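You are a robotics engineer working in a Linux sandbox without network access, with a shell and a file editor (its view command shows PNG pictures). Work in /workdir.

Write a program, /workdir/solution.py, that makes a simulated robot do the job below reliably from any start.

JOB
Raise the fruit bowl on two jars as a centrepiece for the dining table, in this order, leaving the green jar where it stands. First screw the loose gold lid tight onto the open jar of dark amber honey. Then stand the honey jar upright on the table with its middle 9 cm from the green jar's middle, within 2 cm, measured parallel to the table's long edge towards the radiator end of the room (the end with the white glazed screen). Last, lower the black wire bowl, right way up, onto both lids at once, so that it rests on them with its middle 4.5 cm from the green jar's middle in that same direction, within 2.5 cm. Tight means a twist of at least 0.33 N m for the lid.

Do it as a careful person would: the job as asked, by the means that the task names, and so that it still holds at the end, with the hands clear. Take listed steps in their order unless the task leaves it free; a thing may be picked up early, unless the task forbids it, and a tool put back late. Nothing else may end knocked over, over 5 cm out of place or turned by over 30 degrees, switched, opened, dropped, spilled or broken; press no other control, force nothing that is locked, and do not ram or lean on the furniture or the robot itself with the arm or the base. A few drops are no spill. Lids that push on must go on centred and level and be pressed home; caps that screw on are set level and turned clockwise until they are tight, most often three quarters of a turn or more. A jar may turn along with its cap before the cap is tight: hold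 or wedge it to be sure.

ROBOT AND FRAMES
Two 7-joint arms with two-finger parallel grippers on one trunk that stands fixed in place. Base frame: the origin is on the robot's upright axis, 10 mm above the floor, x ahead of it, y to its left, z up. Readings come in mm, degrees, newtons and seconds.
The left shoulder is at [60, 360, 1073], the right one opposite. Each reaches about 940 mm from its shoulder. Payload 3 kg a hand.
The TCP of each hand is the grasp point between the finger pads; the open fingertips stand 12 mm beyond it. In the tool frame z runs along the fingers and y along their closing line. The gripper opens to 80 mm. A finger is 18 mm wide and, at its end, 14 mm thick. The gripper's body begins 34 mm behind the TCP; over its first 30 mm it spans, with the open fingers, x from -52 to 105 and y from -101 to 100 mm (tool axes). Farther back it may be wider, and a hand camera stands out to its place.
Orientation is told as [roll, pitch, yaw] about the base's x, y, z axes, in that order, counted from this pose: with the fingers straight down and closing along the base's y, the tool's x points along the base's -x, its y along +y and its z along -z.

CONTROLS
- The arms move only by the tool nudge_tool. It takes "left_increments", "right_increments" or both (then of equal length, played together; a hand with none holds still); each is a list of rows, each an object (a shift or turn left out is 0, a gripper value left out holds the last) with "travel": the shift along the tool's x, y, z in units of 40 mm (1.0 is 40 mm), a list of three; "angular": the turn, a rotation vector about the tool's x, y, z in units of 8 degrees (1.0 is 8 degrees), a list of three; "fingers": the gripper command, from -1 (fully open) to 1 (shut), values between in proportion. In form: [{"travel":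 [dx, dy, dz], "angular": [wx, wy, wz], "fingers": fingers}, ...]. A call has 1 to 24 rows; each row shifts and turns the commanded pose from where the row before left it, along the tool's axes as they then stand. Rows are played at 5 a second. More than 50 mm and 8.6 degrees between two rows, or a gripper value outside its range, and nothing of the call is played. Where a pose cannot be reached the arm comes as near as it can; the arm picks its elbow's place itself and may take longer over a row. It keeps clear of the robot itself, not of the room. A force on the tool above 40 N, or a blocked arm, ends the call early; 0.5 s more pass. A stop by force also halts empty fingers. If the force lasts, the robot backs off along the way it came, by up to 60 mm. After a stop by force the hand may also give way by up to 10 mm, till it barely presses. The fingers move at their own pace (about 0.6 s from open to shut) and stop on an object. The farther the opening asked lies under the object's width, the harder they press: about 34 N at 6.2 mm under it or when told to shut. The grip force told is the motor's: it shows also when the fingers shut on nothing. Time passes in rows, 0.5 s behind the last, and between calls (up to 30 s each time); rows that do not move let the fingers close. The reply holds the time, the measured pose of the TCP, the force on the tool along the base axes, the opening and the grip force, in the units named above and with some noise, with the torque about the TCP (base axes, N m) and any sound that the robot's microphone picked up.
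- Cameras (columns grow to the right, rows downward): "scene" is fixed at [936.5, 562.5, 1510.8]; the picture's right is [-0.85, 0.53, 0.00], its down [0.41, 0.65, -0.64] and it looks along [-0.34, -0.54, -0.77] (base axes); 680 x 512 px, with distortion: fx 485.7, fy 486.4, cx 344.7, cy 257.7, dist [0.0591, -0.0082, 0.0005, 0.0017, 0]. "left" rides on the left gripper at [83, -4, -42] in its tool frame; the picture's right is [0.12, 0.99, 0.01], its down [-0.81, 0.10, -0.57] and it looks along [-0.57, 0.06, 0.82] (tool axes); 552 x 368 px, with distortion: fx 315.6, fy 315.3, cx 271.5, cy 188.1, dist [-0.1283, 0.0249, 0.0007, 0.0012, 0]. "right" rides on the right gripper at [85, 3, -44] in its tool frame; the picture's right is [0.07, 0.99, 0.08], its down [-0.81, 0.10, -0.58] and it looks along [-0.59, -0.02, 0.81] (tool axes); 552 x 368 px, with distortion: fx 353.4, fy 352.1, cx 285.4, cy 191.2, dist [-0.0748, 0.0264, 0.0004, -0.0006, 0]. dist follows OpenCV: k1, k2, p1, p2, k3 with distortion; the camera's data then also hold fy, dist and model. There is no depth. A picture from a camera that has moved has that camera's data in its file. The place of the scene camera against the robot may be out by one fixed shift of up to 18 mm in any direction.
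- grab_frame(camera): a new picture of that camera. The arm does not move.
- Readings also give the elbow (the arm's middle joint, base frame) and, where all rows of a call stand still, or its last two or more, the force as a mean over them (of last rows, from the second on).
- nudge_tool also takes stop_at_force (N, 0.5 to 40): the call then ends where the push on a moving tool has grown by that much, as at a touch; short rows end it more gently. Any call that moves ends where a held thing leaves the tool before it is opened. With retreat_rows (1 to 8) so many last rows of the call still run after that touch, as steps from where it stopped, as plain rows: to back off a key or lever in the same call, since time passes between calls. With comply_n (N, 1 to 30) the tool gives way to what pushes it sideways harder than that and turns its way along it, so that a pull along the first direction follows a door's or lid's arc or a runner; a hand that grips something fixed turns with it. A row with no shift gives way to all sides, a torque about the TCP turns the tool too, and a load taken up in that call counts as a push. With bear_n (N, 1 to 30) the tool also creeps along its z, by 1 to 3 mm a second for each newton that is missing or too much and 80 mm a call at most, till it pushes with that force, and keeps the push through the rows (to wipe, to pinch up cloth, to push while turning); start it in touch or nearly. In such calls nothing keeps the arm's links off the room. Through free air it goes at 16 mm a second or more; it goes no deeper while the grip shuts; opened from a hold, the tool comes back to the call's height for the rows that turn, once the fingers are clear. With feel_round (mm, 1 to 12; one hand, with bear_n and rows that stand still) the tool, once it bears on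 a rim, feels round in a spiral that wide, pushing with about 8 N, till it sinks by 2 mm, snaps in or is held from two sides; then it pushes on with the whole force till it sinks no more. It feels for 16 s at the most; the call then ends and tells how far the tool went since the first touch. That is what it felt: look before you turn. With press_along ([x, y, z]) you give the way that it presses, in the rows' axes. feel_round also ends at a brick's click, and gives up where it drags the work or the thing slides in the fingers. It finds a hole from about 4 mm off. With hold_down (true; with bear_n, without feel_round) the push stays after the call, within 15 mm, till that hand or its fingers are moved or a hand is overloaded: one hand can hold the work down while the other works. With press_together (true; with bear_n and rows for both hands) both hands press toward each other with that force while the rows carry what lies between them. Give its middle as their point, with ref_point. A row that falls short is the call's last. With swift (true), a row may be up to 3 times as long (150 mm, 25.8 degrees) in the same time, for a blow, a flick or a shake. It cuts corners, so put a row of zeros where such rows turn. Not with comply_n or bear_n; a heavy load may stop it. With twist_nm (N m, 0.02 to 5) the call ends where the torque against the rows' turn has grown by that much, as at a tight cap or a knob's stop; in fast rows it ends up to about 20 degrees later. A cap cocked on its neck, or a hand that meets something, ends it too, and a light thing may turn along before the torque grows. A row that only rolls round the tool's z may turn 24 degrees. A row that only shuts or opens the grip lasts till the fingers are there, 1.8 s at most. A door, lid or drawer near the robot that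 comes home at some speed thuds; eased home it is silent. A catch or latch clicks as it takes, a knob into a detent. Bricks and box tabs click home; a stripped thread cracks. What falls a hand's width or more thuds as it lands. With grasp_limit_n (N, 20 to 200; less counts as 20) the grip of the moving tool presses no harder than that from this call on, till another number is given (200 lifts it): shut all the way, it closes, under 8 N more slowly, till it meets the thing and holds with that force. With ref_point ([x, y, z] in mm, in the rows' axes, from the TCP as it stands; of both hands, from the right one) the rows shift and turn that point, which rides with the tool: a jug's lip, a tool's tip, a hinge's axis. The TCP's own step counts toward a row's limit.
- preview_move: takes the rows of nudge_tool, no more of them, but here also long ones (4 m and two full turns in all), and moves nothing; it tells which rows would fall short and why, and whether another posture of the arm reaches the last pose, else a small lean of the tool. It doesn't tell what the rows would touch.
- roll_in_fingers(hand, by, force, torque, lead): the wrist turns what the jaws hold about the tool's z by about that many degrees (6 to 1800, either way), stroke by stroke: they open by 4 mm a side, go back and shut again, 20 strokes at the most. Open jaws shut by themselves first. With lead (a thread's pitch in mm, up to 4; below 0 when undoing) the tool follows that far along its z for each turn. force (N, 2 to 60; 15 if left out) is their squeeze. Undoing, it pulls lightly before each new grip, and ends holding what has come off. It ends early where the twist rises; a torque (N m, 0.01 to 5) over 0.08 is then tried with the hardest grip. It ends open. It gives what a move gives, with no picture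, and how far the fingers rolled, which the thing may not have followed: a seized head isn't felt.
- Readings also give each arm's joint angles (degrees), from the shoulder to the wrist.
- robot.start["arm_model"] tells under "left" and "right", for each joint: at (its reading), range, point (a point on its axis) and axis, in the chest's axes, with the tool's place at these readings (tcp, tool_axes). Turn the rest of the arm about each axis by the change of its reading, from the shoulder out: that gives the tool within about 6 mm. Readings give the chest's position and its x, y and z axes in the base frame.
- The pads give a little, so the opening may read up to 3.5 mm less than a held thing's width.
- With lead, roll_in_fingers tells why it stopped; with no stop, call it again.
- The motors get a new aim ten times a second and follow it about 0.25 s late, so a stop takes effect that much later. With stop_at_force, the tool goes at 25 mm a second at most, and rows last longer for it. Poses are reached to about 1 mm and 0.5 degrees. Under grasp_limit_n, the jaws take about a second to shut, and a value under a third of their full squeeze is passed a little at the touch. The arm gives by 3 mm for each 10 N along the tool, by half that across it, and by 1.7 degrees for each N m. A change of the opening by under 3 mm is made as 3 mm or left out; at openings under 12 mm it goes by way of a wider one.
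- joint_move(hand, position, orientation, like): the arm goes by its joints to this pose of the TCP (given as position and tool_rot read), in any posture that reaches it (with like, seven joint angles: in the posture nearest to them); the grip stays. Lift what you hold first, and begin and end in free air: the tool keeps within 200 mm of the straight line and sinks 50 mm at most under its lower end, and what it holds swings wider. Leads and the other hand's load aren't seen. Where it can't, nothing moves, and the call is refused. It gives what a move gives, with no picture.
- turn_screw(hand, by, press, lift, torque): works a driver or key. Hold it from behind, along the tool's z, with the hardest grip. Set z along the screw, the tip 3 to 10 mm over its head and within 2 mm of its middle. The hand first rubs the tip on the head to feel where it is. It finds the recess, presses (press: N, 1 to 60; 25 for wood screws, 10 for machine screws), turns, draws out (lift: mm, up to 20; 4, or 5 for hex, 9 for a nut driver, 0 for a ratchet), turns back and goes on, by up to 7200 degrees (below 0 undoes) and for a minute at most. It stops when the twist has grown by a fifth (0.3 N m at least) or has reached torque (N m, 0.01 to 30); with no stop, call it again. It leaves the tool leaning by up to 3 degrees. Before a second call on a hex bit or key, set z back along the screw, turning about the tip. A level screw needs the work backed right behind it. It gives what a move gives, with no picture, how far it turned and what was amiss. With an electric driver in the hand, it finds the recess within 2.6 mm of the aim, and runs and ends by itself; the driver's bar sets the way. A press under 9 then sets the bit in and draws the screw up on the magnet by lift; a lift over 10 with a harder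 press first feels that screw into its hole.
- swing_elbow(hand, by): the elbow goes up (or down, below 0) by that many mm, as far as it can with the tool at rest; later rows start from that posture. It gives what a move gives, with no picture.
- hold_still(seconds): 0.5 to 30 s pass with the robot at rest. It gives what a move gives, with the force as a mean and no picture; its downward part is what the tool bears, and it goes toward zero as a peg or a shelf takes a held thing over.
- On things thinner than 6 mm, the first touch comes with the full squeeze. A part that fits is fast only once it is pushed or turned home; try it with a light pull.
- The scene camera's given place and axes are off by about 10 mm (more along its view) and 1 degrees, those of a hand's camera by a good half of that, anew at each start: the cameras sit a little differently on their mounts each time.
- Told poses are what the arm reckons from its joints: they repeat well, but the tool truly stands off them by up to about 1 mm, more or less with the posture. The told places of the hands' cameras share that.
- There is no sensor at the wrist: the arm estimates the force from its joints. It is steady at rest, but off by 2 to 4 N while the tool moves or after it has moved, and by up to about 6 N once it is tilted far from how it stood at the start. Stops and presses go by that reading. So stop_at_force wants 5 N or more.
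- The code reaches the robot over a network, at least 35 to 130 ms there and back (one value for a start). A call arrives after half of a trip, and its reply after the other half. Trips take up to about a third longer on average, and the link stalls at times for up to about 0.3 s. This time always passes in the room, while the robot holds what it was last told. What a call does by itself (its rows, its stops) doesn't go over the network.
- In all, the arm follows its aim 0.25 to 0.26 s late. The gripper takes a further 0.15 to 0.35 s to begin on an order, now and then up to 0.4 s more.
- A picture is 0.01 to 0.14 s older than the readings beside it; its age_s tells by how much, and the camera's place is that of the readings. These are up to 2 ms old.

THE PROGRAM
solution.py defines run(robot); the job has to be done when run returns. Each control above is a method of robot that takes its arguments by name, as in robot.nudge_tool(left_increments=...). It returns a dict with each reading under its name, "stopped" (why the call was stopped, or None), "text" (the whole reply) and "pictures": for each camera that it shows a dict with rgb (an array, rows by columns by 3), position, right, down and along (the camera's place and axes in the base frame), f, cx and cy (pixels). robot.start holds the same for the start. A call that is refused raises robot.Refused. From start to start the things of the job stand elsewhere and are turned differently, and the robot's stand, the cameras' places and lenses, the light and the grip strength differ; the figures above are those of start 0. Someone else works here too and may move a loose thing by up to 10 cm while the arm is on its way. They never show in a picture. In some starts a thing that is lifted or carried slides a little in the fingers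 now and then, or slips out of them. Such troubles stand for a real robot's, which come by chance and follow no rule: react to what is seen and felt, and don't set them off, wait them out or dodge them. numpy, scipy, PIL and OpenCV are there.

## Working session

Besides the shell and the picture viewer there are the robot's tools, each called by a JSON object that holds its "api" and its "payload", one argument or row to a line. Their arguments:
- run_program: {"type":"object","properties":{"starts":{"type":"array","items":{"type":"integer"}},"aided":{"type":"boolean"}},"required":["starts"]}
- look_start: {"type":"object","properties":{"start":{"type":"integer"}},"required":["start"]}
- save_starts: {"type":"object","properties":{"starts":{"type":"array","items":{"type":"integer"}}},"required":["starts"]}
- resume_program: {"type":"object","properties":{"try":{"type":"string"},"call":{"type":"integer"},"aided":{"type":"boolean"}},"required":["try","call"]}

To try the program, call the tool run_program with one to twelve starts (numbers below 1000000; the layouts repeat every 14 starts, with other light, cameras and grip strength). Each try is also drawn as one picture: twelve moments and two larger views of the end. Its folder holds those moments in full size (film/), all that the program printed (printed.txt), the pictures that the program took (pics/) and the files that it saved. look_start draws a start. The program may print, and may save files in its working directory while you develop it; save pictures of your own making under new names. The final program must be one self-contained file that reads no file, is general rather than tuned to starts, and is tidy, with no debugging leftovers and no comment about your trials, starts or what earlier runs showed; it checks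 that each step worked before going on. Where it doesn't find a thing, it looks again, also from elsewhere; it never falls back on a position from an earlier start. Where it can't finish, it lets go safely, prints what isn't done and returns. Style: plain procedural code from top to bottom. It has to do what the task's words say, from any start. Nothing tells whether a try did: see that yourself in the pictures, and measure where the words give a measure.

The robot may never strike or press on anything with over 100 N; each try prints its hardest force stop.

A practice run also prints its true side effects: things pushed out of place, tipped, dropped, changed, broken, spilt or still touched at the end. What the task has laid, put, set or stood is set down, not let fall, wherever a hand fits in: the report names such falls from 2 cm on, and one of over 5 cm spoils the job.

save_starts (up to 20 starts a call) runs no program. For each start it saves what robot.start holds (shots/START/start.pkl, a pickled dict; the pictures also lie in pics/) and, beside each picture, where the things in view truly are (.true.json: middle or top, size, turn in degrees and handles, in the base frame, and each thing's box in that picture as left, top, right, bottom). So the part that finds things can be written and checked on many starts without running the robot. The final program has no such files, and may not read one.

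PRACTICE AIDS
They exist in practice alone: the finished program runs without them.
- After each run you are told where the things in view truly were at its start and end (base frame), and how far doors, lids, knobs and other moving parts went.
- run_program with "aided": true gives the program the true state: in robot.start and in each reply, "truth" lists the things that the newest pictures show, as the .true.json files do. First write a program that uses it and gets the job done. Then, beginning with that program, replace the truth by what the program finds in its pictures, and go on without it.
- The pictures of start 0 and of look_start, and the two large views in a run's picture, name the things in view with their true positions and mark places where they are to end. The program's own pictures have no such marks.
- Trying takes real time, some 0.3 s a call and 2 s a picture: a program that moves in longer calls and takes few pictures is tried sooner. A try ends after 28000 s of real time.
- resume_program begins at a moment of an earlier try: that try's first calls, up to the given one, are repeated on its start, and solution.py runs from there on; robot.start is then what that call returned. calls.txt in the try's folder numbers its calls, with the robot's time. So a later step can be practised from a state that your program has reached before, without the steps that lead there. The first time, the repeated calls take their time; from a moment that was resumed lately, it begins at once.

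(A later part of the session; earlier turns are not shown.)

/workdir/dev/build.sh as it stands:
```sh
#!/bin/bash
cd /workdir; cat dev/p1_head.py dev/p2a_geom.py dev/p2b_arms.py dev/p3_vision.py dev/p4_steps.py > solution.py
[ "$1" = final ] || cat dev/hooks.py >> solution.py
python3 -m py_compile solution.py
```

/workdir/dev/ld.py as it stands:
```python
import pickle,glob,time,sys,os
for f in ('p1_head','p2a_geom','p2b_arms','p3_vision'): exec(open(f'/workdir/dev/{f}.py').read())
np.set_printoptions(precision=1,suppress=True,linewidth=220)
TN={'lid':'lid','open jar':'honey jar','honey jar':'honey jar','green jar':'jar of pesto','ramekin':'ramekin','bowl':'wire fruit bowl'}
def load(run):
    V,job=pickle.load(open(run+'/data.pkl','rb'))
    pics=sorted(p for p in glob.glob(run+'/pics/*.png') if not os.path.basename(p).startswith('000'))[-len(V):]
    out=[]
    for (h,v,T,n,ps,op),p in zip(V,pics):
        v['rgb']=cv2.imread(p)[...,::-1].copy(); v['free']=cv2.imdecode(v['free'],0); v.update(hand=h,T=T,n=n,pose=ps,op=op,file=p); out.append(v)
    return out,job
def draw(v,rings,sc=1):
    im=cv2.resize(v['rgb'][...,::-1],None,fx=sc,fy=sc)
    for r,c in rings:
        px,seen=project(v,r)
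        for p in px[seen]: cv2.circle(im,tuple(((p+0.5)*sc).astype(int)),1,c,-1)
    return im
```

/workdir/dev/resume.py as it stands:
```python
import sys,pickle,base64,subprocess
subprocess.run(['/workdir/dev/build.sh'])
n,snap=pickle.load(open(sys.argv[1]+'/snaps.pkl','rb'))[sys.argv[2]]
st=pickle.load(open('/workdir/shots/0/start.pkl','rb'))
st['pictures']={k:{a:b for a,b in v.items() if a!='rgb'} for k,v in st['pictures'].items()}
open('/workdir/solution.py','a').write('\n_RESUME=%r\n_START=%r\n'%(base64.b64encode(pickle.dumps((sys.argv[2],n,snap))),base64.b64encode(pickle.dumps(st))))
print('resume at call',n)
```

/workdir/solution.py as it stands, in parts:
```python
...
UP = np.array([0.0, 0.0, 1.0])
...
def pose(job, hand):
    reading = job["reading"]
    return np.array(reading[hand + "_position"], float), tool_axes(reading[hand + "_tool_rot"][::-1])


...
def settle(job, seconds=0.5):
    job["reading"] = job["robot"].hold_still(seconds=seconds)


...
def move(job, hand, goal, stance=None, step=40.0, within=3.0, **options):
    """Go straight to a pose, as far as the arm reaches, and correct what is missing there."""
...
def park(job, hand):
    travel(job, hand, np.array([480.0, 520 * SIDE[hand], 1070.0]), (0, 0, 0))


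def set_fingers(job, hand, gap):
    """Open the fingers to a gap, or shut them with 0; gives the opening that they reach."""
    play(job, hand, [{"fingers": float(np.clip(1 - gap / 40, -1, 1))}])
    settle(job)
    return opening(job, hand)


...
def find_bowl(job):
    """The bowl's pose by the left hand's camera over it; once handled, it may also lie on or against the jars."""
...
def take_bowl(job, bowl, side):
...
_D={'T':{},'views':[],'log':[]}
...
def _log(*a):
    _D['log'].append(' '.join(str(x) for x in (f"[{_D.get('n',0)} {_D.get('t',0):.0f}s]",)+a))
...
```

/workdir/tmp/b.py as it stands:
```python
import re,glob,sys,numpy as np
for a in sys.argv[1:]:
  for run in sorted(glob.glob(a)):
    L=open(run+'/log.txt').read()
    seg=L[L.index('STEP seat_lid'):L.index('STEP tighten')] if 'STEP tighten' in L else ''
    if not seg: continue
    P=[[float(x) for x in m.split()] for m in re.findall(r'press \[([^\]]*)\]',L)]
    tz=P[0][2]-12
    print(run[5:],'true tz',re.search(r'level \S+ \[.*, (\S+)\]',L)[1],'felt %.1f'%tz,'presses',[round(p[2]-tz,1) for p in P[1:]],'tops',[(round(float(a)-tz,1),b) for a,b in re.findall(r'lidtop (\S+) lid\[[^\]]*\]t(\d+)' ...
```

{"api": "run_program", "payload": {
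  "starts": [15,13,9,16,17,18,19,20],
  "aided": true
}}

```text
start 15: the program ran to its end; ended at 461 s after 328 calls; force stops 0; side effects: none; picture: runs/022_start15/film.png
truly, at the start (base frame, mm): honey jar middle [627.0, -80.0, 782.0], turned -3.0 degrees; dining table top [708.0, 71.0, 734.0], turned -173.0 degrees; wire fruit bowl middle [651.0, 412.0, 770.0], turned -172.0 degrees; lid middle [749.0, -196.0, 741.0], turned -173.0 degrees; jar of pesto middle [793.0, -35.0, 784.0], turned -173.0 degrees
truly, at the end (base frame, mm): honey jar middle [802.0, -122.0, 782.0], turned -47.0 degrees; dining table top [708.0, 71.0, 734.0], turned -173.0 degrees; wire fruit bowl middle [799.0, -78.0, 870.0], turned -166.0 degrees; ramekin middle [733.0, -464.0, 756.0], turned 169.0 degrees
The lid is tight: it took a twist of about 1.1 N m.
The honey jar stands 2 mm from its place.
The bowl rests on both lids, 1 mm from its place.
The centrepiece stands.

start 13: the program ran to its end; ended at 127 s after 98 calls; force stops 0; side effects: none; picture: runs/022_start13/film.png
truly, at the start (base frame, mm): honey jar middle [654.0, -65.0, 782.0], turned -96.0 degrees; dining table top [693.0, 36.0, 734.0], turned -179.0 degrees; wire fruit bowl middle [747.0, 422.0, 771.0], turned 140.0 degrees; lid middle [710.0, -234.0, 741.0], turned -179.0 degrees; jar of pesto middle [750.0, 110.0, 784.0], turned -179.0 degrees; ramekin middle [686.0, -454.0, 757.0], turned 146.0 degrees
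truly, at the end (base frame, mm): honey jar middle [654.0, -65.0, 782.0], turned -96.0 degrees; dining table top [693.0, 36.0, 734.0], turned -179.0 degrees; wire fruit bowl middle [747.0, 422.0, 771.0], turned 140.0 degrees; ramekin middle [686.0, -454.0, 757.0], turned 146.0 degrees
feel_table: there is no free spot to feel the table on
feel_table: there is no free spot to feel the table on
feel_table: there is no free spot to feel the table on
feel_table: there is no free spot to feel the table on
feel_table: there is no free spot to feel the table on
feel_table: there is no free spot to feel the table on
Not done: screwing the lid tight; standing the honey jar by the green jar; resting the bowl on both lids.

start 9: the program ran to its end; ended at 466 s after 335 calls; force stops 0; side effects: none; picture: runs/022_start9/film.png
truly, at the start (base frame, mm): honey jar middle [683.0, -62.0, 788.0], turned -84.0 degrees; dining table top [720.0, 88.0, 740.0], turned -176.0 degrees; wire fruit bowl middle [783.0, 466.0, 776.0], turned -165.0 degrees; lid middle [748.0, -180.0, 747.0], turned -176.0 degrees; jar of pesto middle [756.0, 131.0, 790.0], turned -176.0 degrees; ramekin middle [732.0, -441.0, 762.0], turned -173.0 degrees
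truly, at the end (base frame, mm): honey jar middle [761.0, 41.0, 788.0], turned -132.0 degrees; dining table top [720.0, 88.0, 740.0], turned -176.0 degrees; wire fruit bowl middle [761.0, 87.0, 876.0], turned -157.0 degrees; ramekin middle [732.0, -441.0, 762.0], turned -173.0 degrees
The lid is tight: it took a twist of about 0.9 N m.
The honey jar stands 0 mm from its place.
The bowl rests on both lids, 2 mm from its place.
The centrepiece stands.

start 16: the program ran to its end; ended at 453 s after 328 calls; force stops 0; side effects: none; picture: runs/022_start16/film.png
truly, at the start (base frame, mm): honey jar middle [657.0, -69.0, 783.0], turned -71.0 degrees; dining table top [702.0, 76.0, 735.0], turned -173.0 degrees; wire fruit bowl middle [753.0, 217.0, 772.0], turned -85.0 degrees; lid middle [743.0, -192.0, 742.0], turned -173.0 degrees; jar of pesto middle [819.0, -148.0, 785.0], turned -173.0 degrees; ramekin middle [799.0, -415.0, 758.0], turned 174.0 degrees
truly, at the end (base frame, mm): honey jar middle [830.0, -237.0, 783.0], turned -112.0 degrees; dining table top [702.0, 76.0, 735.0], turned -173.0 degrees; wire fruit bowl middle [829.0, -190.0, 872.0], turned -81.0 degrees
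The lid is tight: it took a twist of about 0.8 N m.
The honey jar stands 1 mm from its place.
The bowl rests on both lids, 3 mm from its place.
The centrepiece stands.

start 17: the program ran to its end; ended at 482 s after 337 calls; force stops 0; side effects: none; picture: runs/022_start17/film.png
truly, at the start (base frame, mm): honey jar middle [534.0, -283.0, 776.0], turned 5.0 degrees; dining table top [653.0, -53.0, 728.0], turned 178.0 degrees; wire fruit bowl middle [770.0, 172.0, 765.0], turned 2.0 degrees; jar of pesto middle [687.0, -133.0, 778.0], turned 178.0 degrees; lid middle [653.0, -324.0, 735.0], turned 178.0 degrees
truly, at the end (base frame, mm): honey jar middle [684.0, -224.0, 776.0], turned -45.0 degrees; dining table top [653.0, -53.0, 728.0], turned 178.0 degrees; wire fruit bowl middle [685.0, -180.0, 864.0], turned 4.0 degrees; ramekin middle [633.0, -624.0, 750.0], turned 161.0 degrees; lid middle [684.0, -224.0, 820.0], turned -142.0 degrees
The lid is tight: it took a twist of about 0.9 N m.
The honey jar stands 1 mm from its place.
The bowl rests on both lids, 2 mm from its place.
The centrepiece stands.

start 18: the program ran to its end; ended at 701 s after 503 calls; force stops 0; side effects: none; picture: runs/022_start18/film.png
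truly, at the start (base frame, mm): honey jar middle [570.0, 21.0, 786.0], turned -108.0 degrees; dining table top [676.0, 60.0, 738.0], turned 180.0 degrees; wire fruit bowl middle [710.0, 298.0, 774.0], turned -83.0 degrees; lid middle [686.0, -210.0, 745.0], turned 180.0 degrees; jar of pesto middle [724.0, 27.0, 788.0], turned 180.0 degrees; ramekin middle [676.0, -440.0, 760.0], turned 130.0 degrees
truly, at the end (base frame, mm): honey jar middle [720.0, -62.0, 786.0], turned -162.0 degrees; dining table top [676.0, 60.0, 738.0], turned 180.0 degrees; wire fruit bowl middle [726.0, -18.0, 874.0], turned -44.0 degrees; ramekin middle [676.0, -440.0, 760.0], turned 130.0 degrees
The lid is tight: it took a twist of about 0.9 N m.
The honey jar stands 4 mm from its place.
rest_bowl: stopped in row 7 (left hand): the held thing left the tool; the commanded pose is now the measured one
The honey jar stands 5 mm from its place.
rest_bowl: stopped in row 13 (left hand): the held thing left the tool; the commanded pose is now the measured one
The honey jar stands 4 mm from its place.
rest_bowl: stopped in row 8 (left hand): the held thing left the tool; the commanded pose is now the measured one
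The honey jar stands 5 mm from its place.
The bowl rests on both lids, 1 mm from its place.
The centrepiece stands.

start 19: the program ran to its end; ended at 487 s after 355 calls; force stops 0; side effects: none; picture: runs/022_start19/film.png
truly, at the start (base frame, mm): honey jar middle [669.0, -111.0, 780.0], turned -104.0 degrees; dining table top [696.0, 28.0, 732.0], turned -176.0 degrees; wire fruit bowl middle [777.0, 388.0, 770.0], turned -86.0 degrees; lid middle [723.0, -241.0, 739.0], turned -176.0 degrees; jar of pesto middle [758.0, -86.0, 782.0], turned -176.0 degrees
truly, at the end (base frame, mm): honey jar middle [763.0, -178.0, 780.0], turned -136.0 degrees; dining table top [696.0, 28.0, 732.0], turned -176.0 degrees; wire fruit bowl middle [760.0, -130.0, 869.0], turned -81.0 degrees; ramekin middle [793.0, -535.0, 755.0], turned -142.0 degrees
The lid is tight: it took a twist of about 1.2 N m.
The honey jar stands 1 mm from its place.
The bowl rests on both lids, 2 mm from its place.
The centrepiece stands.

start 20: the program ran to its end; ended at 457 s after 330 calls; force stops 0; side effects: none; picture: runs/022_start20/film.png
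truly, at the start (base frame, mm): honey jar middle [594.0, -171.0, 776.0], turned 81.0 degrees; dining table top [678.0, 87.0, 728.0], turned -178.0 degrees; wire fruit bowl middle [677.0, 404.0, 765.0], turned -174.0 degrees; lid middle [700.0, -182.0, 735.0], turned -178.0 degrees; jar of pesto middle [686.0, 39.0, 778.0], turned -178.0 degrees; ramekin middle [701.0, -389.0, 751.0], turned 137.0 degrees
truly, at the end (base frame, mm): honey jar middle [691.0, -51.0, 776.0], turned 35.0 degrees; dining table top [678.0, 87.0, 728.0], turned -178.0 degrees; wire fruit bowl middle [689.0, -7.0, 865.0], turned -165.0 degrees; ramekin middle [701.0, -389.0, 751.0], turned 137.0 degrees
The lid is tight: it took a twist of about 1.0 N m.
The honey jar stands 1 mm from its place.
The bowl rests on both lids, 2 mm from its place.
The centrepiece stands.
```

```bash
cd /workdir && head -16 runs/022_start13/log.txt | cut -c1-130; head -5 runs/021_start13/log.txt | cut -c1-130;  sed -n '/STEP rest_bowl/,$p' runs/022_start18/log.txt | grep -v -E "spot|stood|>>" | cut -c1-170 | sed 's/array//' | head -60
```

```text
[0 0s] STEP survey
[10 13s] edge [546.   0.] 1.8 -179.0
[10 13s] spot left v0 bowl [738.2 413.9] 0.56 err [-8.8 -8.1]
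[28 37s] mount [-1.2 -2.4 -4.1  0.2  0.  -0.4] level 738.3 [693.0, 36.0, 734.0]
[48 69s] mount [ 2.5  1.8  8.6 -0.3  0.6 -0.6] level 738.1 [693.0, 36.0, 734.0]
[50 77s] edge [546.   0.] 1.2 -179.0
[50 77s] spot right v1 lid [ 710.  -231.6] 0.62 err [0.  2.4]
[50 77s] spot right v2 lid [ 708.2 -234.6] 0.61 err [-1.8 -0.6]
[50 77s] spot right v1 open jar [653.8 -66.6] 0.46 err [-0.2 -1.6]
[50 77s] spot right v2 open jar [650.2 -66.3] 0.37 err [-3.8 -1.3]
[50 77s] spot left v0 green jar [750. 110.] 0.74 err [0. 0.]
[50 77s] spot right v1 green jar [748.  108.9] 0.71 err [-2.  -1.1]
[50 77s] spot right v2 ramekin [ 688.8 -454.1] 0.84 err [ 2.8 -0.1]
[50 77s] spot left v0 bowl [744.  419.8] 0.54 err [-3.  -2.2]
[50 77s] STEP feel_table
[50 77s] PRINT feel_table: there is no free spot to feel the table on
[0 0s] STEP survey
[10 13s] edge [546.   0.] 1.8 -179.0
[10 13s] spot left v0 bowl [738.2 413.9] 0.56 err [-8.8 -8.1]
[28 36s] mount [-1.2 -2.4 -4.8  0.1  0.  -0.4] level 738.9 [693.0, 36.0, 734.0]
[48 68s] mount [ 2.4  1.3  8.7 -0.4  0.6 -0.8] level 738.0 [693.0, 36.0, 734.0]
[322 422s] STEP rest_bowl
[326 433s] bowl v36 (([709.4, 298.5, 738.2,   0. ,  -0.2]), '0.990') expz [738.2] 1 0.94 wire[710 298 774]t0y-83
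[332 440s] bowl v37 (([709. , 298.1, 736. ,  -0.1,   0. ]), '0.990') expz [738.2] 1 0.96 wire[710 298 774]t0y-83
[334 445s]   mv nudge_tool wire[714 313 775]t1y-76
[336 449s]   mv nudge_tool wire[718 311 905]t3y-76
[340 455s] bowl v38 (([715.6, 310. , 870.4,  -2.8,   1.6]), '0.990') expz [882.7] 1 0.93 wire[717 312 905]t3y-76
[341 456s]   mv nudge_tool wire[710 298 918]t0y-76
[349 463s]   mv nudge_tool wire[619 238 799]t23y-59
[349 463s] PRINT rest_bowl: stopped in row 7 (left hand): the held thing left the tool; the commanded pose is now the measured one
[350 464s]   mv hold_still wire[624 245 783]t8y-62
[351 465s]   mv nudge_tool wire[620 247 778]t3y-53
[352 466s]   mv hold_still wire[618 249 776]t1y-39
[362 485s] bowl v42 (([618.8, 249.9, 738.5,  -0. ,   0.1]), '0.990') expz [738.2, 838.2, 788.2] 1 0.95 wire[619 249 774]t0y-38
[372 503s] PRINT The honey jar stands 5 mm from its place.
[379 516s] bowl v46 (([617.5, 248.4, 736. ,  -0.2,  -0.2]), '0.990') expz [738.5] 1 0.97 wire[619 249 774]t0y-38
[381 522s]   mv nudge_tool wire[610 238 775]t1y-44
[383 526s]   mv nudge_tool wire[586 264 787]t13y-41
[383 526s] PRINT rest_bowl: stopped in row 13 (left hand): the held thing left the tool; the commanded pose is now the measured one
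[384 528s]   mv hold_still wire[585 257 774]t0y-41
[395 544s] bowl v47 (([584.1, 257.2, 738.4,  -0.2,   0.1]), '0.990') expz [738.2, 838.2, 788.2] 1 0.95 wire[585 257 774]t0y-41
[406 564s] PRINT The honey jar stands 4 mm from its place.
[413 578s] bowl v51 (([583.1, 256.1, 736.4,  -0.1,  -0.3]), '0.990') expz [738.4] 1 0.96 wire[585 257 774]t0y-41
[415 583s]   mv nudge_tool wire[579 256 776]t1y-43
[417 586s]   mv nudge_tool wire[587 251 775]t0y-44
[417 586s] PRINT rest_bowl: stopped in row 8 (left hand): the held thing left the tool; the commanded pose is now the measured one
[429 605s] bowl v52 (([586.1, 251.5, 738. ,  -0. ,   0.3]), '0.990') expz [738.2, 838.2, 788.2] 1 0.98 wire[587 251 774]t0y-44
[439 624s] PRINT The honey jar stands 5 mm from its place.
[446 637s] bowl v56 (([585.9, 250.5, 736.4,  -0.1,  -0.2]), '0.990') expz [738.0] 1 0.97 wire[587 251 774]t0y-44
[448 642s]   mv nudge_tool wire[583 253 775]t1y-45
[450 647s]   mv nudge_tool wire[582 253 919]t1y-44
[455 655s] bowl v57 (([584.1, 252.2, 883.2,   0.2,  -0.4]), '0.990') expz [882.9] 1 0.94 wire[584 252 919]t1y-44
[456 656s]   mv nudge_tool wire[586 252 918]t0y-44
[464 665s]   mv nudge_tool wire[724 -18 920]t0y-44
[468 668s] bowl v61 (([724.3, -17.2, 883.1,  -0.3,   0.4]), '0.990') expz [883.2] 1 0.94 wire[725 -17 919]t0y-44
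[469 670s]   mv nudge_tool wire[725 -18 885]t0y-44
[472 672s] bowl v62 (([724.1, -17. , 849.6,  -0. ,   0.2]), '0.990') expz [849.1] 1 0.92 wire[725 -17 885]t0y-44
[473 672s]   mv nudge_tool wire[725 -18 882]t0y-44
[476 674s] bowl v63 (([724.3, -17.3, 846.6,   0. ,   0.2]), '0.990') expz [846.7] 1 0.94 wire[725 -18 882]t0y-44
[480 677s] bowl v64 (([724.8, -18. , 843.9,   0.1,  -0.5]), '0.990') expz [844.3] 1 0.94 wire[725 -18 880]t1y-44
[481 678s]   mv nudge_tool wire[724 -18 876]t0y-44
[484 680s] bowl v65 (([724.3, -18. , 840.6,  -0.1,   0.3]), '0.990') expz [840.6] 1 0.93 wire[725 -18 876]t0y-44
[488 682s] bowl v66 (([724.7, -17.5, 839. ,   0.1,  -0.5]), '0.990') expz [838.2] 1 0.9 wire[725 -18 875]t1y-44
[494 686s] bowl v67 (([725.4, -18.1, 839.6,  -0.1,  -1. ]), '0.990') expz [838.0] 1 0.9 wire[725 -18 875]t1y-44
[495 688s]   mv nudge_tool wire[726 -18 874]t0y-44
[502 698s] bowl v68 (([725.4, -17.6, 838.6,   0.5,   0.1]), '0.990') expz [839.6] 1 0.92 wire[726 -18 874]t0y-44
[503 701s] PRINT The bowl rests on both lids, 1 mm from its place.
[503 701s] PRINT The centrepiece stands.
```

```bash
cd /workdir && python3 tmp/b.py 'runs/022_*'; grep -E "take|mv.*hone" runs/022_start18/log.txt | cut -c1-110; python3 - <<'EOF'
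exec(open('/workdir/dev/ld.py').read())
V,job=load('runs/022_start18')
ims=[cv2.resize(V[i]['rgb'][...,::-1],None,fx=1,fy=1) for i in (37,38,57,61)]
cv2.imwrite('tmp/a.png',np.vstack([np.hstack(ims[:2]),np.hstack(ims[2:])]))
EOF
```

```text
022_start15 true tz 734.0 felt 733.8 presses [109.8, 102.3, 114.9, 112.0] tops [(102.9, '0'), (100.0, '0')] F ['36.8']
022_start16 true tz 735.0 felt 735.6 presses [109.0, 101.4, 114.2, 111.6] tops [(102.2, '0'), (99.6, '0')] F ['42.5']
022_start17 true tz 728.0 felt 728.2 presses [109.1, 101.6, 114.4, 111.5] tops [(102.4, '0'), (99.5, '0')] F ['27.9']
022_start18 true tz 738.0 felt 738.2 presses [109.5, 101.8, 114.4, 111.8] tops [(102.4, '0'), (99.8, '0')] F ['23.8']
022_start19 true tz 732.0 felt 732.7 presses [109.9, 109.9, 114.2, 111.6] tops [(102.2, '0'), (99.6, '0')] F ['35.0']
022_start20 true tz 728.0 felt 728.2 presses [109.2, 101.7, 114.4, 111.7] tops [(102.4, '0'), (99.7, '0')] F ['36.5']
022_start9 true tz 740.0 felt 739.5 presses [109.4, 102.1, 114.4, 111.6] tops [(102.4, '0'), (99.6, '0')] F ['31.2']
[80 113s] take lid [ 685.8 -209.5  751.4] (150, 0, 0) 58.3 23.8
[119 159s] take honey jar [569.4  22.2 837.6] (np.float64(226.88339382481388), 0, 0) 58.0 23.6
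[120 164s]   mv nudge_tool hone[571  25 786]t0y-117
[153 216s] take honey jar [570.6  23.2 835. ] (150, 0, 0) 58.8 24.2
[154 217s]   mv nudge_tool hone[569  24 798]t0y-152
[155 218s]   mv nudge_tool hone[586  -8 797]t0y-152
[156 219s]   mv nudge_tool hone[602 -40 799]t0y-152
[157 221s]   mv nudge_tool hone[602 -39 786]t0y-152
[281 361s]   mv nudge_tool hone[606 -38 786]t0y-161
[309 407s] take honey jar [605.  -38.4 835. ] (125, 0, 0) 58.8 24.2
[311 410s]   mv nudge_tool hone[661 -51 787]t3y-162
[312 412s]   mv nudge_tool hone[722 -62 787]t3y-162
[314 414s]   mv nudge_tool hone[720 -62 786]t0y-162
```

View /workdir/tmp/a.png

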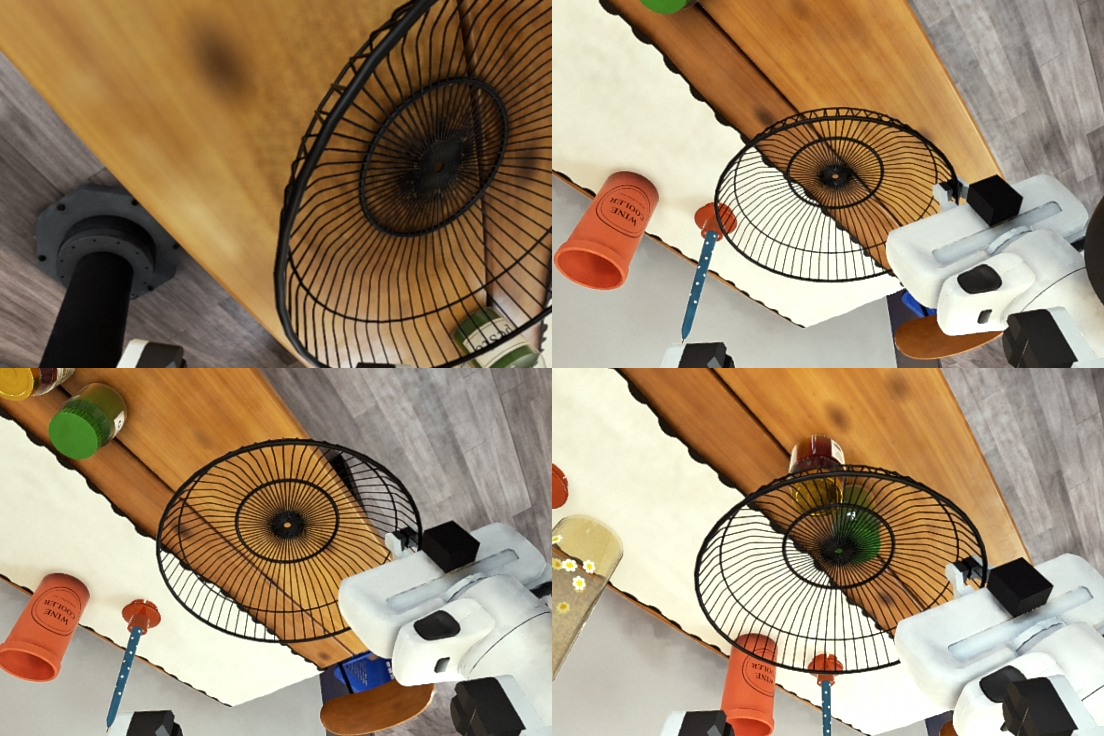

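```bash
cd /workdir && python3 dev/resume.py runs/022_start18 rest_bowl; cat >> solution.py <<'EOF'
def rest_bowl(job):
    park(job,"right")
    def rel(tag):
        p,a=pose(job,'left'); t=_D['T']['wire fruit bowl']; g=job['reading']
        _log('E',tag,(np.array(t['centre'])-p),t['tilt'],t['yaw'],g['left_gripper_width'],g['left_grasp_force'],g['left_wrist_force'],g['left_wrist_torque'])
    for k in range(5):
        try:
            bowl=find_bowl(job); job['bowl home']=bowl
            take_bowl(job,bowl,150); rel('grip')
            p=pose(job,'left')[0]
            for j in range(3):
                move(job,'left',p+UP*10*(j+1),step=5); rel('lift')
            for j in range(2):
                settle(job,4); rel('wait')
            for j in range(4):
                move(job,'left',p+UP*30+[0,60*(1-j%2),0],step=20); rel('carry')
            move(job,'left',p,step=5)
        except RuntimeError as e:
            _log('E',e)
        job['put back'].clear()
        set_fingers(job,'left',50); p,a=pose(job,'left'); move(job,'left',p-70*a[:,2],step=15)
EOF
```

```text
resume at call 322
```

{"api": "resume_program", "payload": {
  "try": "022_start18",
  "call": 322,
  "aided": true
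}}

```text
start 18: the program ran to its end; ended at 639 s after 135 calls; force stops 0; side effects: none; picture: runs/023_start18/film.png
truly, at the start (base frame, mm): honey jar middle [570.0, 21.0, 786.0], turned -108.0 degrees; dining table top [676.0, 60.0, 738.0], turned 180.0 degrees; wire fruit bowl middle [710.0, 298.0, 774.0], turned -83.0 degrees; lid middle [686.0, -210.0, 745.0], turned 180.0 degrees; jar of pesto middle [724.0, 27.0, 788.0], turned 180.0 degrees; ramekin middle [676.0, -440.0, 760.0], turned 130.0 degrees
truly, at the end (base frame, mm): honey jar middle [720.0, -62.0, 786.0], turned -162.0 degrees; dining table top [676.0, 60.0, 738.0], turned 180.0 degrees; wire fruit bowl middle [733.0, 299.0, 774.0], turned -75.0 degrees; jar of pesto middle [724.0, 27.0, 788.0], turned 180.0 degrees; ramekin middle [676.0, -440.0, 760.0], turned 130.0 degrees; spotted candle middle [1006.0, 335.0, 883.0], turned 180.0 degrees; amber candlestick middle [1006.0, 335.0, 768.0], turned 180.0 degrees; lid middle [720.0, -62.0, 830.0], turned -148.0 degrees
The centrepiece stands.
```

```bash
cd /workdir && grep "] E " runs/023*/log.txt | cut -c1-130
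```

```text
[336 447s] E grip [115.6 -48.8 -14. ] 1 -75.0 3.9 23.8 [0.5, 1.4, 1.7] [-0.09, -0.03, 0.11]
[337 448s] E lift [116.1 -49.  -15. ] 1 -75.0 4.1 24.3 [1.0, 0.1, -4.6] [-0.05, 0.25, 0.06]
[338 449s] E lift [115.6 -48.1 -16. ] 1 -75.0 4.1 23.7 [1.2, -0.4, -5.3] [-0.07, 0.27, -0.01]
[339 451s] E lift [115.6 -48.4 -16. ] 1 -75.0 4.1 24.0 [1.7, -0.5, -3.7] [0.06, 0.39, -0.06]
[340 455s] E wait [115.6 -48.5 -15.4] 1 -75.0 4.1 24.4 [0.6, -0.4, -3.0] [0.07, 0.29, -0.01]
[341 460s] E wait [115.6 -48.5 -15.4] 1 -75.0 4.1 24.0 [0.6, -0.3, -3.0] [0.06, 0.28, -0.02]
[342 461s] E carry [117.6 -54.6 -38.7] 2 -75.0 4.1 24.2 [-0.9, -0.2, -4.3] [0.11, 0.12, 0.15]
[343 462s] E carry [117.7 -54.3 -38.2] 2 -75.0 4.1 24.3 [2.3, 1.5, -3.8] [-0.07, 0.6, 0.15]
[344 463s] E carry [117.3 -54.2 -37.8] 2 -75.0 4.1 23.8 [1.2, -0.4, -2.7] [0.03, 0.36, 0.18]
[345 464s] E carry [117.9 -54.4 -38.7] 2 -75.0 4.1 24.1 [0.1, 1.3, -2.9] [0.09, 0.28, 0.15]
[364 491s] E grip [107.9 -62.  -13.1] 1 -75.0 3.9 24.3 [-0.9, 1.2, 0.6] [-0.07, 0.23, 0.34]
[365 492s] E lift [108.1 -61.4 -15.1] 1 -75.0 4.1 23.9 [0.7, 1.5, -4.3] [-0.07, 0.45, -0.06]
[366 493s] E lift [107.8 -62.4 -13.8] 1 -75.0 4.1 23.9 [0.6, 1.6, -4.1] [0.02, 0.3, -0.1]
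[367 494s] E lift [108.6 -62.  -13.8] 1 -75.0 4.1 24.0 [1.1, -0.3, -4.2] [0.11, 0.3, 0.08]
[368 499s] E wait [108.7 -62.2 -14. ] 1 -75.0 4.1 23.8 [0.9, -0.2, -4.7] [0.12, 0.27, 0.08]
[369 504s] E wait [108.7 -62.2 -14. ] 1 -75.0 4.1 24.1 [0.8, -0.2, -4.8] [0.12, 0.26, 0.09]
[370 505s] E carry [109.2 -61.  -13.7] 1 -75.0 4.1 24.6 [0.3, -0.4, -3.6] [0.11, 0.14, 0.27]
[371 506s] E carry [107.9 -61.9 -14. ] 1 -75.0 4.1 24.0 [2.1, 2.2, -4.1] [-0.01, 0.47, 0.05]
[372 507s] E carry [108.2 -61.3 -14. ] 1 -75.0 4.1 23.8 [0.3, -0.1, -4.5] [0.11, 0.11, 0.16]
[373 508s] E carry [107.9 -61.7 -14.4] 1 -75.0 4.1 24.2 [1.2, 2.0, -3.1] [-0.14, 0.47, 0.18]
[390 531s] E grip [109.  -61.8 -14.7] 1 -75.0 3.9 24.1 [2.1, -0.5, 0.2] [-0.21, -0.08, 0.28]
[391 532s] E lift [108.2 -61.  -17. ] 0 -75.0 4.1 24.4 [2.4, 0.6, -2.7] [0.11, 0.43, -0.11]
[392 533s] E lift [108.4 -61.4 -15.6] 0 -75.0 4.1 24.0 [1.7, 1.6, -5.2] [0.02, 0.31, -0.1]
[393 535s] E lift [109.5 -62.3 -20.9] 0 -75.0 4.1 23.5 [0.3, 0.5, -4.2] [-0.1, 0.23, 0.24]
[394 539s] E wait [109.9 -62.6 -20. ] 0 -75.0 3.9 23.5 [0.5, 0.5, -4.5] [-0.01, 0.18, 0.26]
[395 544s] E wait [109.9 -62.6 -20. ] 1 -75.0 3.9 24.5 [0.5, 0.5, -4.6] [-0.02, 0.17, 0.26]
[396 545s] E carry [110.7 -66.3 -42.8] 2 -76.0 6.5 0.2 [-0.1, 1.3, -2.6] [-0.29, -0.25, 0.02]
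[397 546s] E carry [112.2 -65.  -42.8] 2 -75.0 3.9 23.8 [-0.2, 0.2, -4.0] [0.11, 0.27, 0.22]
[398 548s] E carry [112.1 -65.9 -42.7] 2 -75.0 3.9 24.0 [0.0, 1.5, -3.7] [-0.1, -0.12, 0.23]
[399 549s] E carry [112.6 -65.3 -42. ] 2 -75.0 3.9 24.3 [2.0, -0.3, -2.6] [0.21, 0.43, 0.2]
[418 574s] E grip [107.8 -62.3 -14.2] 1 -75.0 4.1 23.9 [3.2, 0.4, 1.2] [-0.33, -0.1, 0.14]
[419 575s] E lift [107.8 -61.9 -16.6] 0 -75.0 4.1 23.8 [0.6, 0.0, -4.8] [0.05, 0.25, 0.04]
[420 576s] E lift [107.9 -62.2 -16.2] 0 -75.0 4.1 24.6 [0.3, -0.2, -4.4] [0.06, 0.3, 0.09]
[421 577s] E lift [107.8 -61.8 -15.3] 0 -75.0 4.1 23.7 [0.2, 0.5, -3.2] [-0.05, 0.24, 0.15]
[422 582s] E wait [107.8 -61.7 -15.2] 0 -75.0 4.2 24.2 [0.2, 0.3, -3.3] [-0.03, 0.25, 0.16]
[423 586s] E wait [107.8 -61.7 -15.2] 0 -75.0 4.2 24.2 [0.2, 0.3, -3.3] [-0.03, 0.24, 0.17]
[424 588s] E carry [108.1 -61.1 -15.9] 0 -75.0 4.2 23.9 [0.6, -0.7, -3.1] [0.35, 0.2, 0.38]
[425 589s] E carry [107.6 -62.2 -15.6] 0 -75.0 4.1 24.3 [0.0, 0.4, -3.5] [0.07, 0.26, 0.38]
[426 591s] E carry [107.5 -61.8 -15.5] 0 -75.0 4.1 24.2 [2.0, 0.4, -3.9] [-0.01, 0.46, 0.19]
[427 592s] E carry [107.8 -61.8 -15.3] 0 -75.0 4.1 24.3 [2.0, 0.3, -2.7] [0.13, 0.47, 0.37]
[444 615s] E grip [108.8 -61.3 -14.6] 1 -75.0 4.1 23.9 [0.8, 1.3, 1.6] [-0.09, 0.04, 0.29]
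[445 617s] E lift [107.9 -61.5 -15.9] 0 -75.0 4.1 24.6 [0.4, 1.4, -2.9] [0.01, 0.16, 0.17]
[446 618s] E lift [107.9 -61.4 -15.3] 0 -75.0 4.1 23.9 [0.5, -0.7, -4.0] [0.2, 0.16, 0.09]
[447 619s] E lift [108.7 -61.9 -14.7] 0 -75.0 4.1 23.7 [0.8, 1.3, -3.4] [0.09, 0.39, 0.18]
[448 623s] E wait [107.8 -61.9 -15.3] 0 -75.0 4.1 24.2 [0.7, 1.2, -3.5] [0.09, 0.38, 0.17]
[449 628s] E wait [107.8 -62.  -15.3] 0 -75.0 4.1 23.7 [0.7, 1.2, -3.5] [0.09, 0.37, 0.18]
[450 629s] E carry [109.  -61.1 -15. ] 0 -75.0 4.1 24.0 [-1.3, 0.9, -4.3] [-0.17, -0.09, 0.37]
[451 631s] E carry [108.1 -61.9 -15.7] 0 -75.0 4.1 23.9 [0.2, 0.3, -3.7] [0.05, 0.18, 0.25]
[452 632s] E carry [108.8 -61.4 -15.6] 0 -75.0 4.1 24.0 [1.5, -0.3, -4.0] [0.19, 0.23, 0.21]
[453 633s] E carry [108.2 -61.9 -15.8] 0 -75.0 4.1 23.8 [1.6, 1.6, -1.6] [-0.01, 0.62, -0.02]
```

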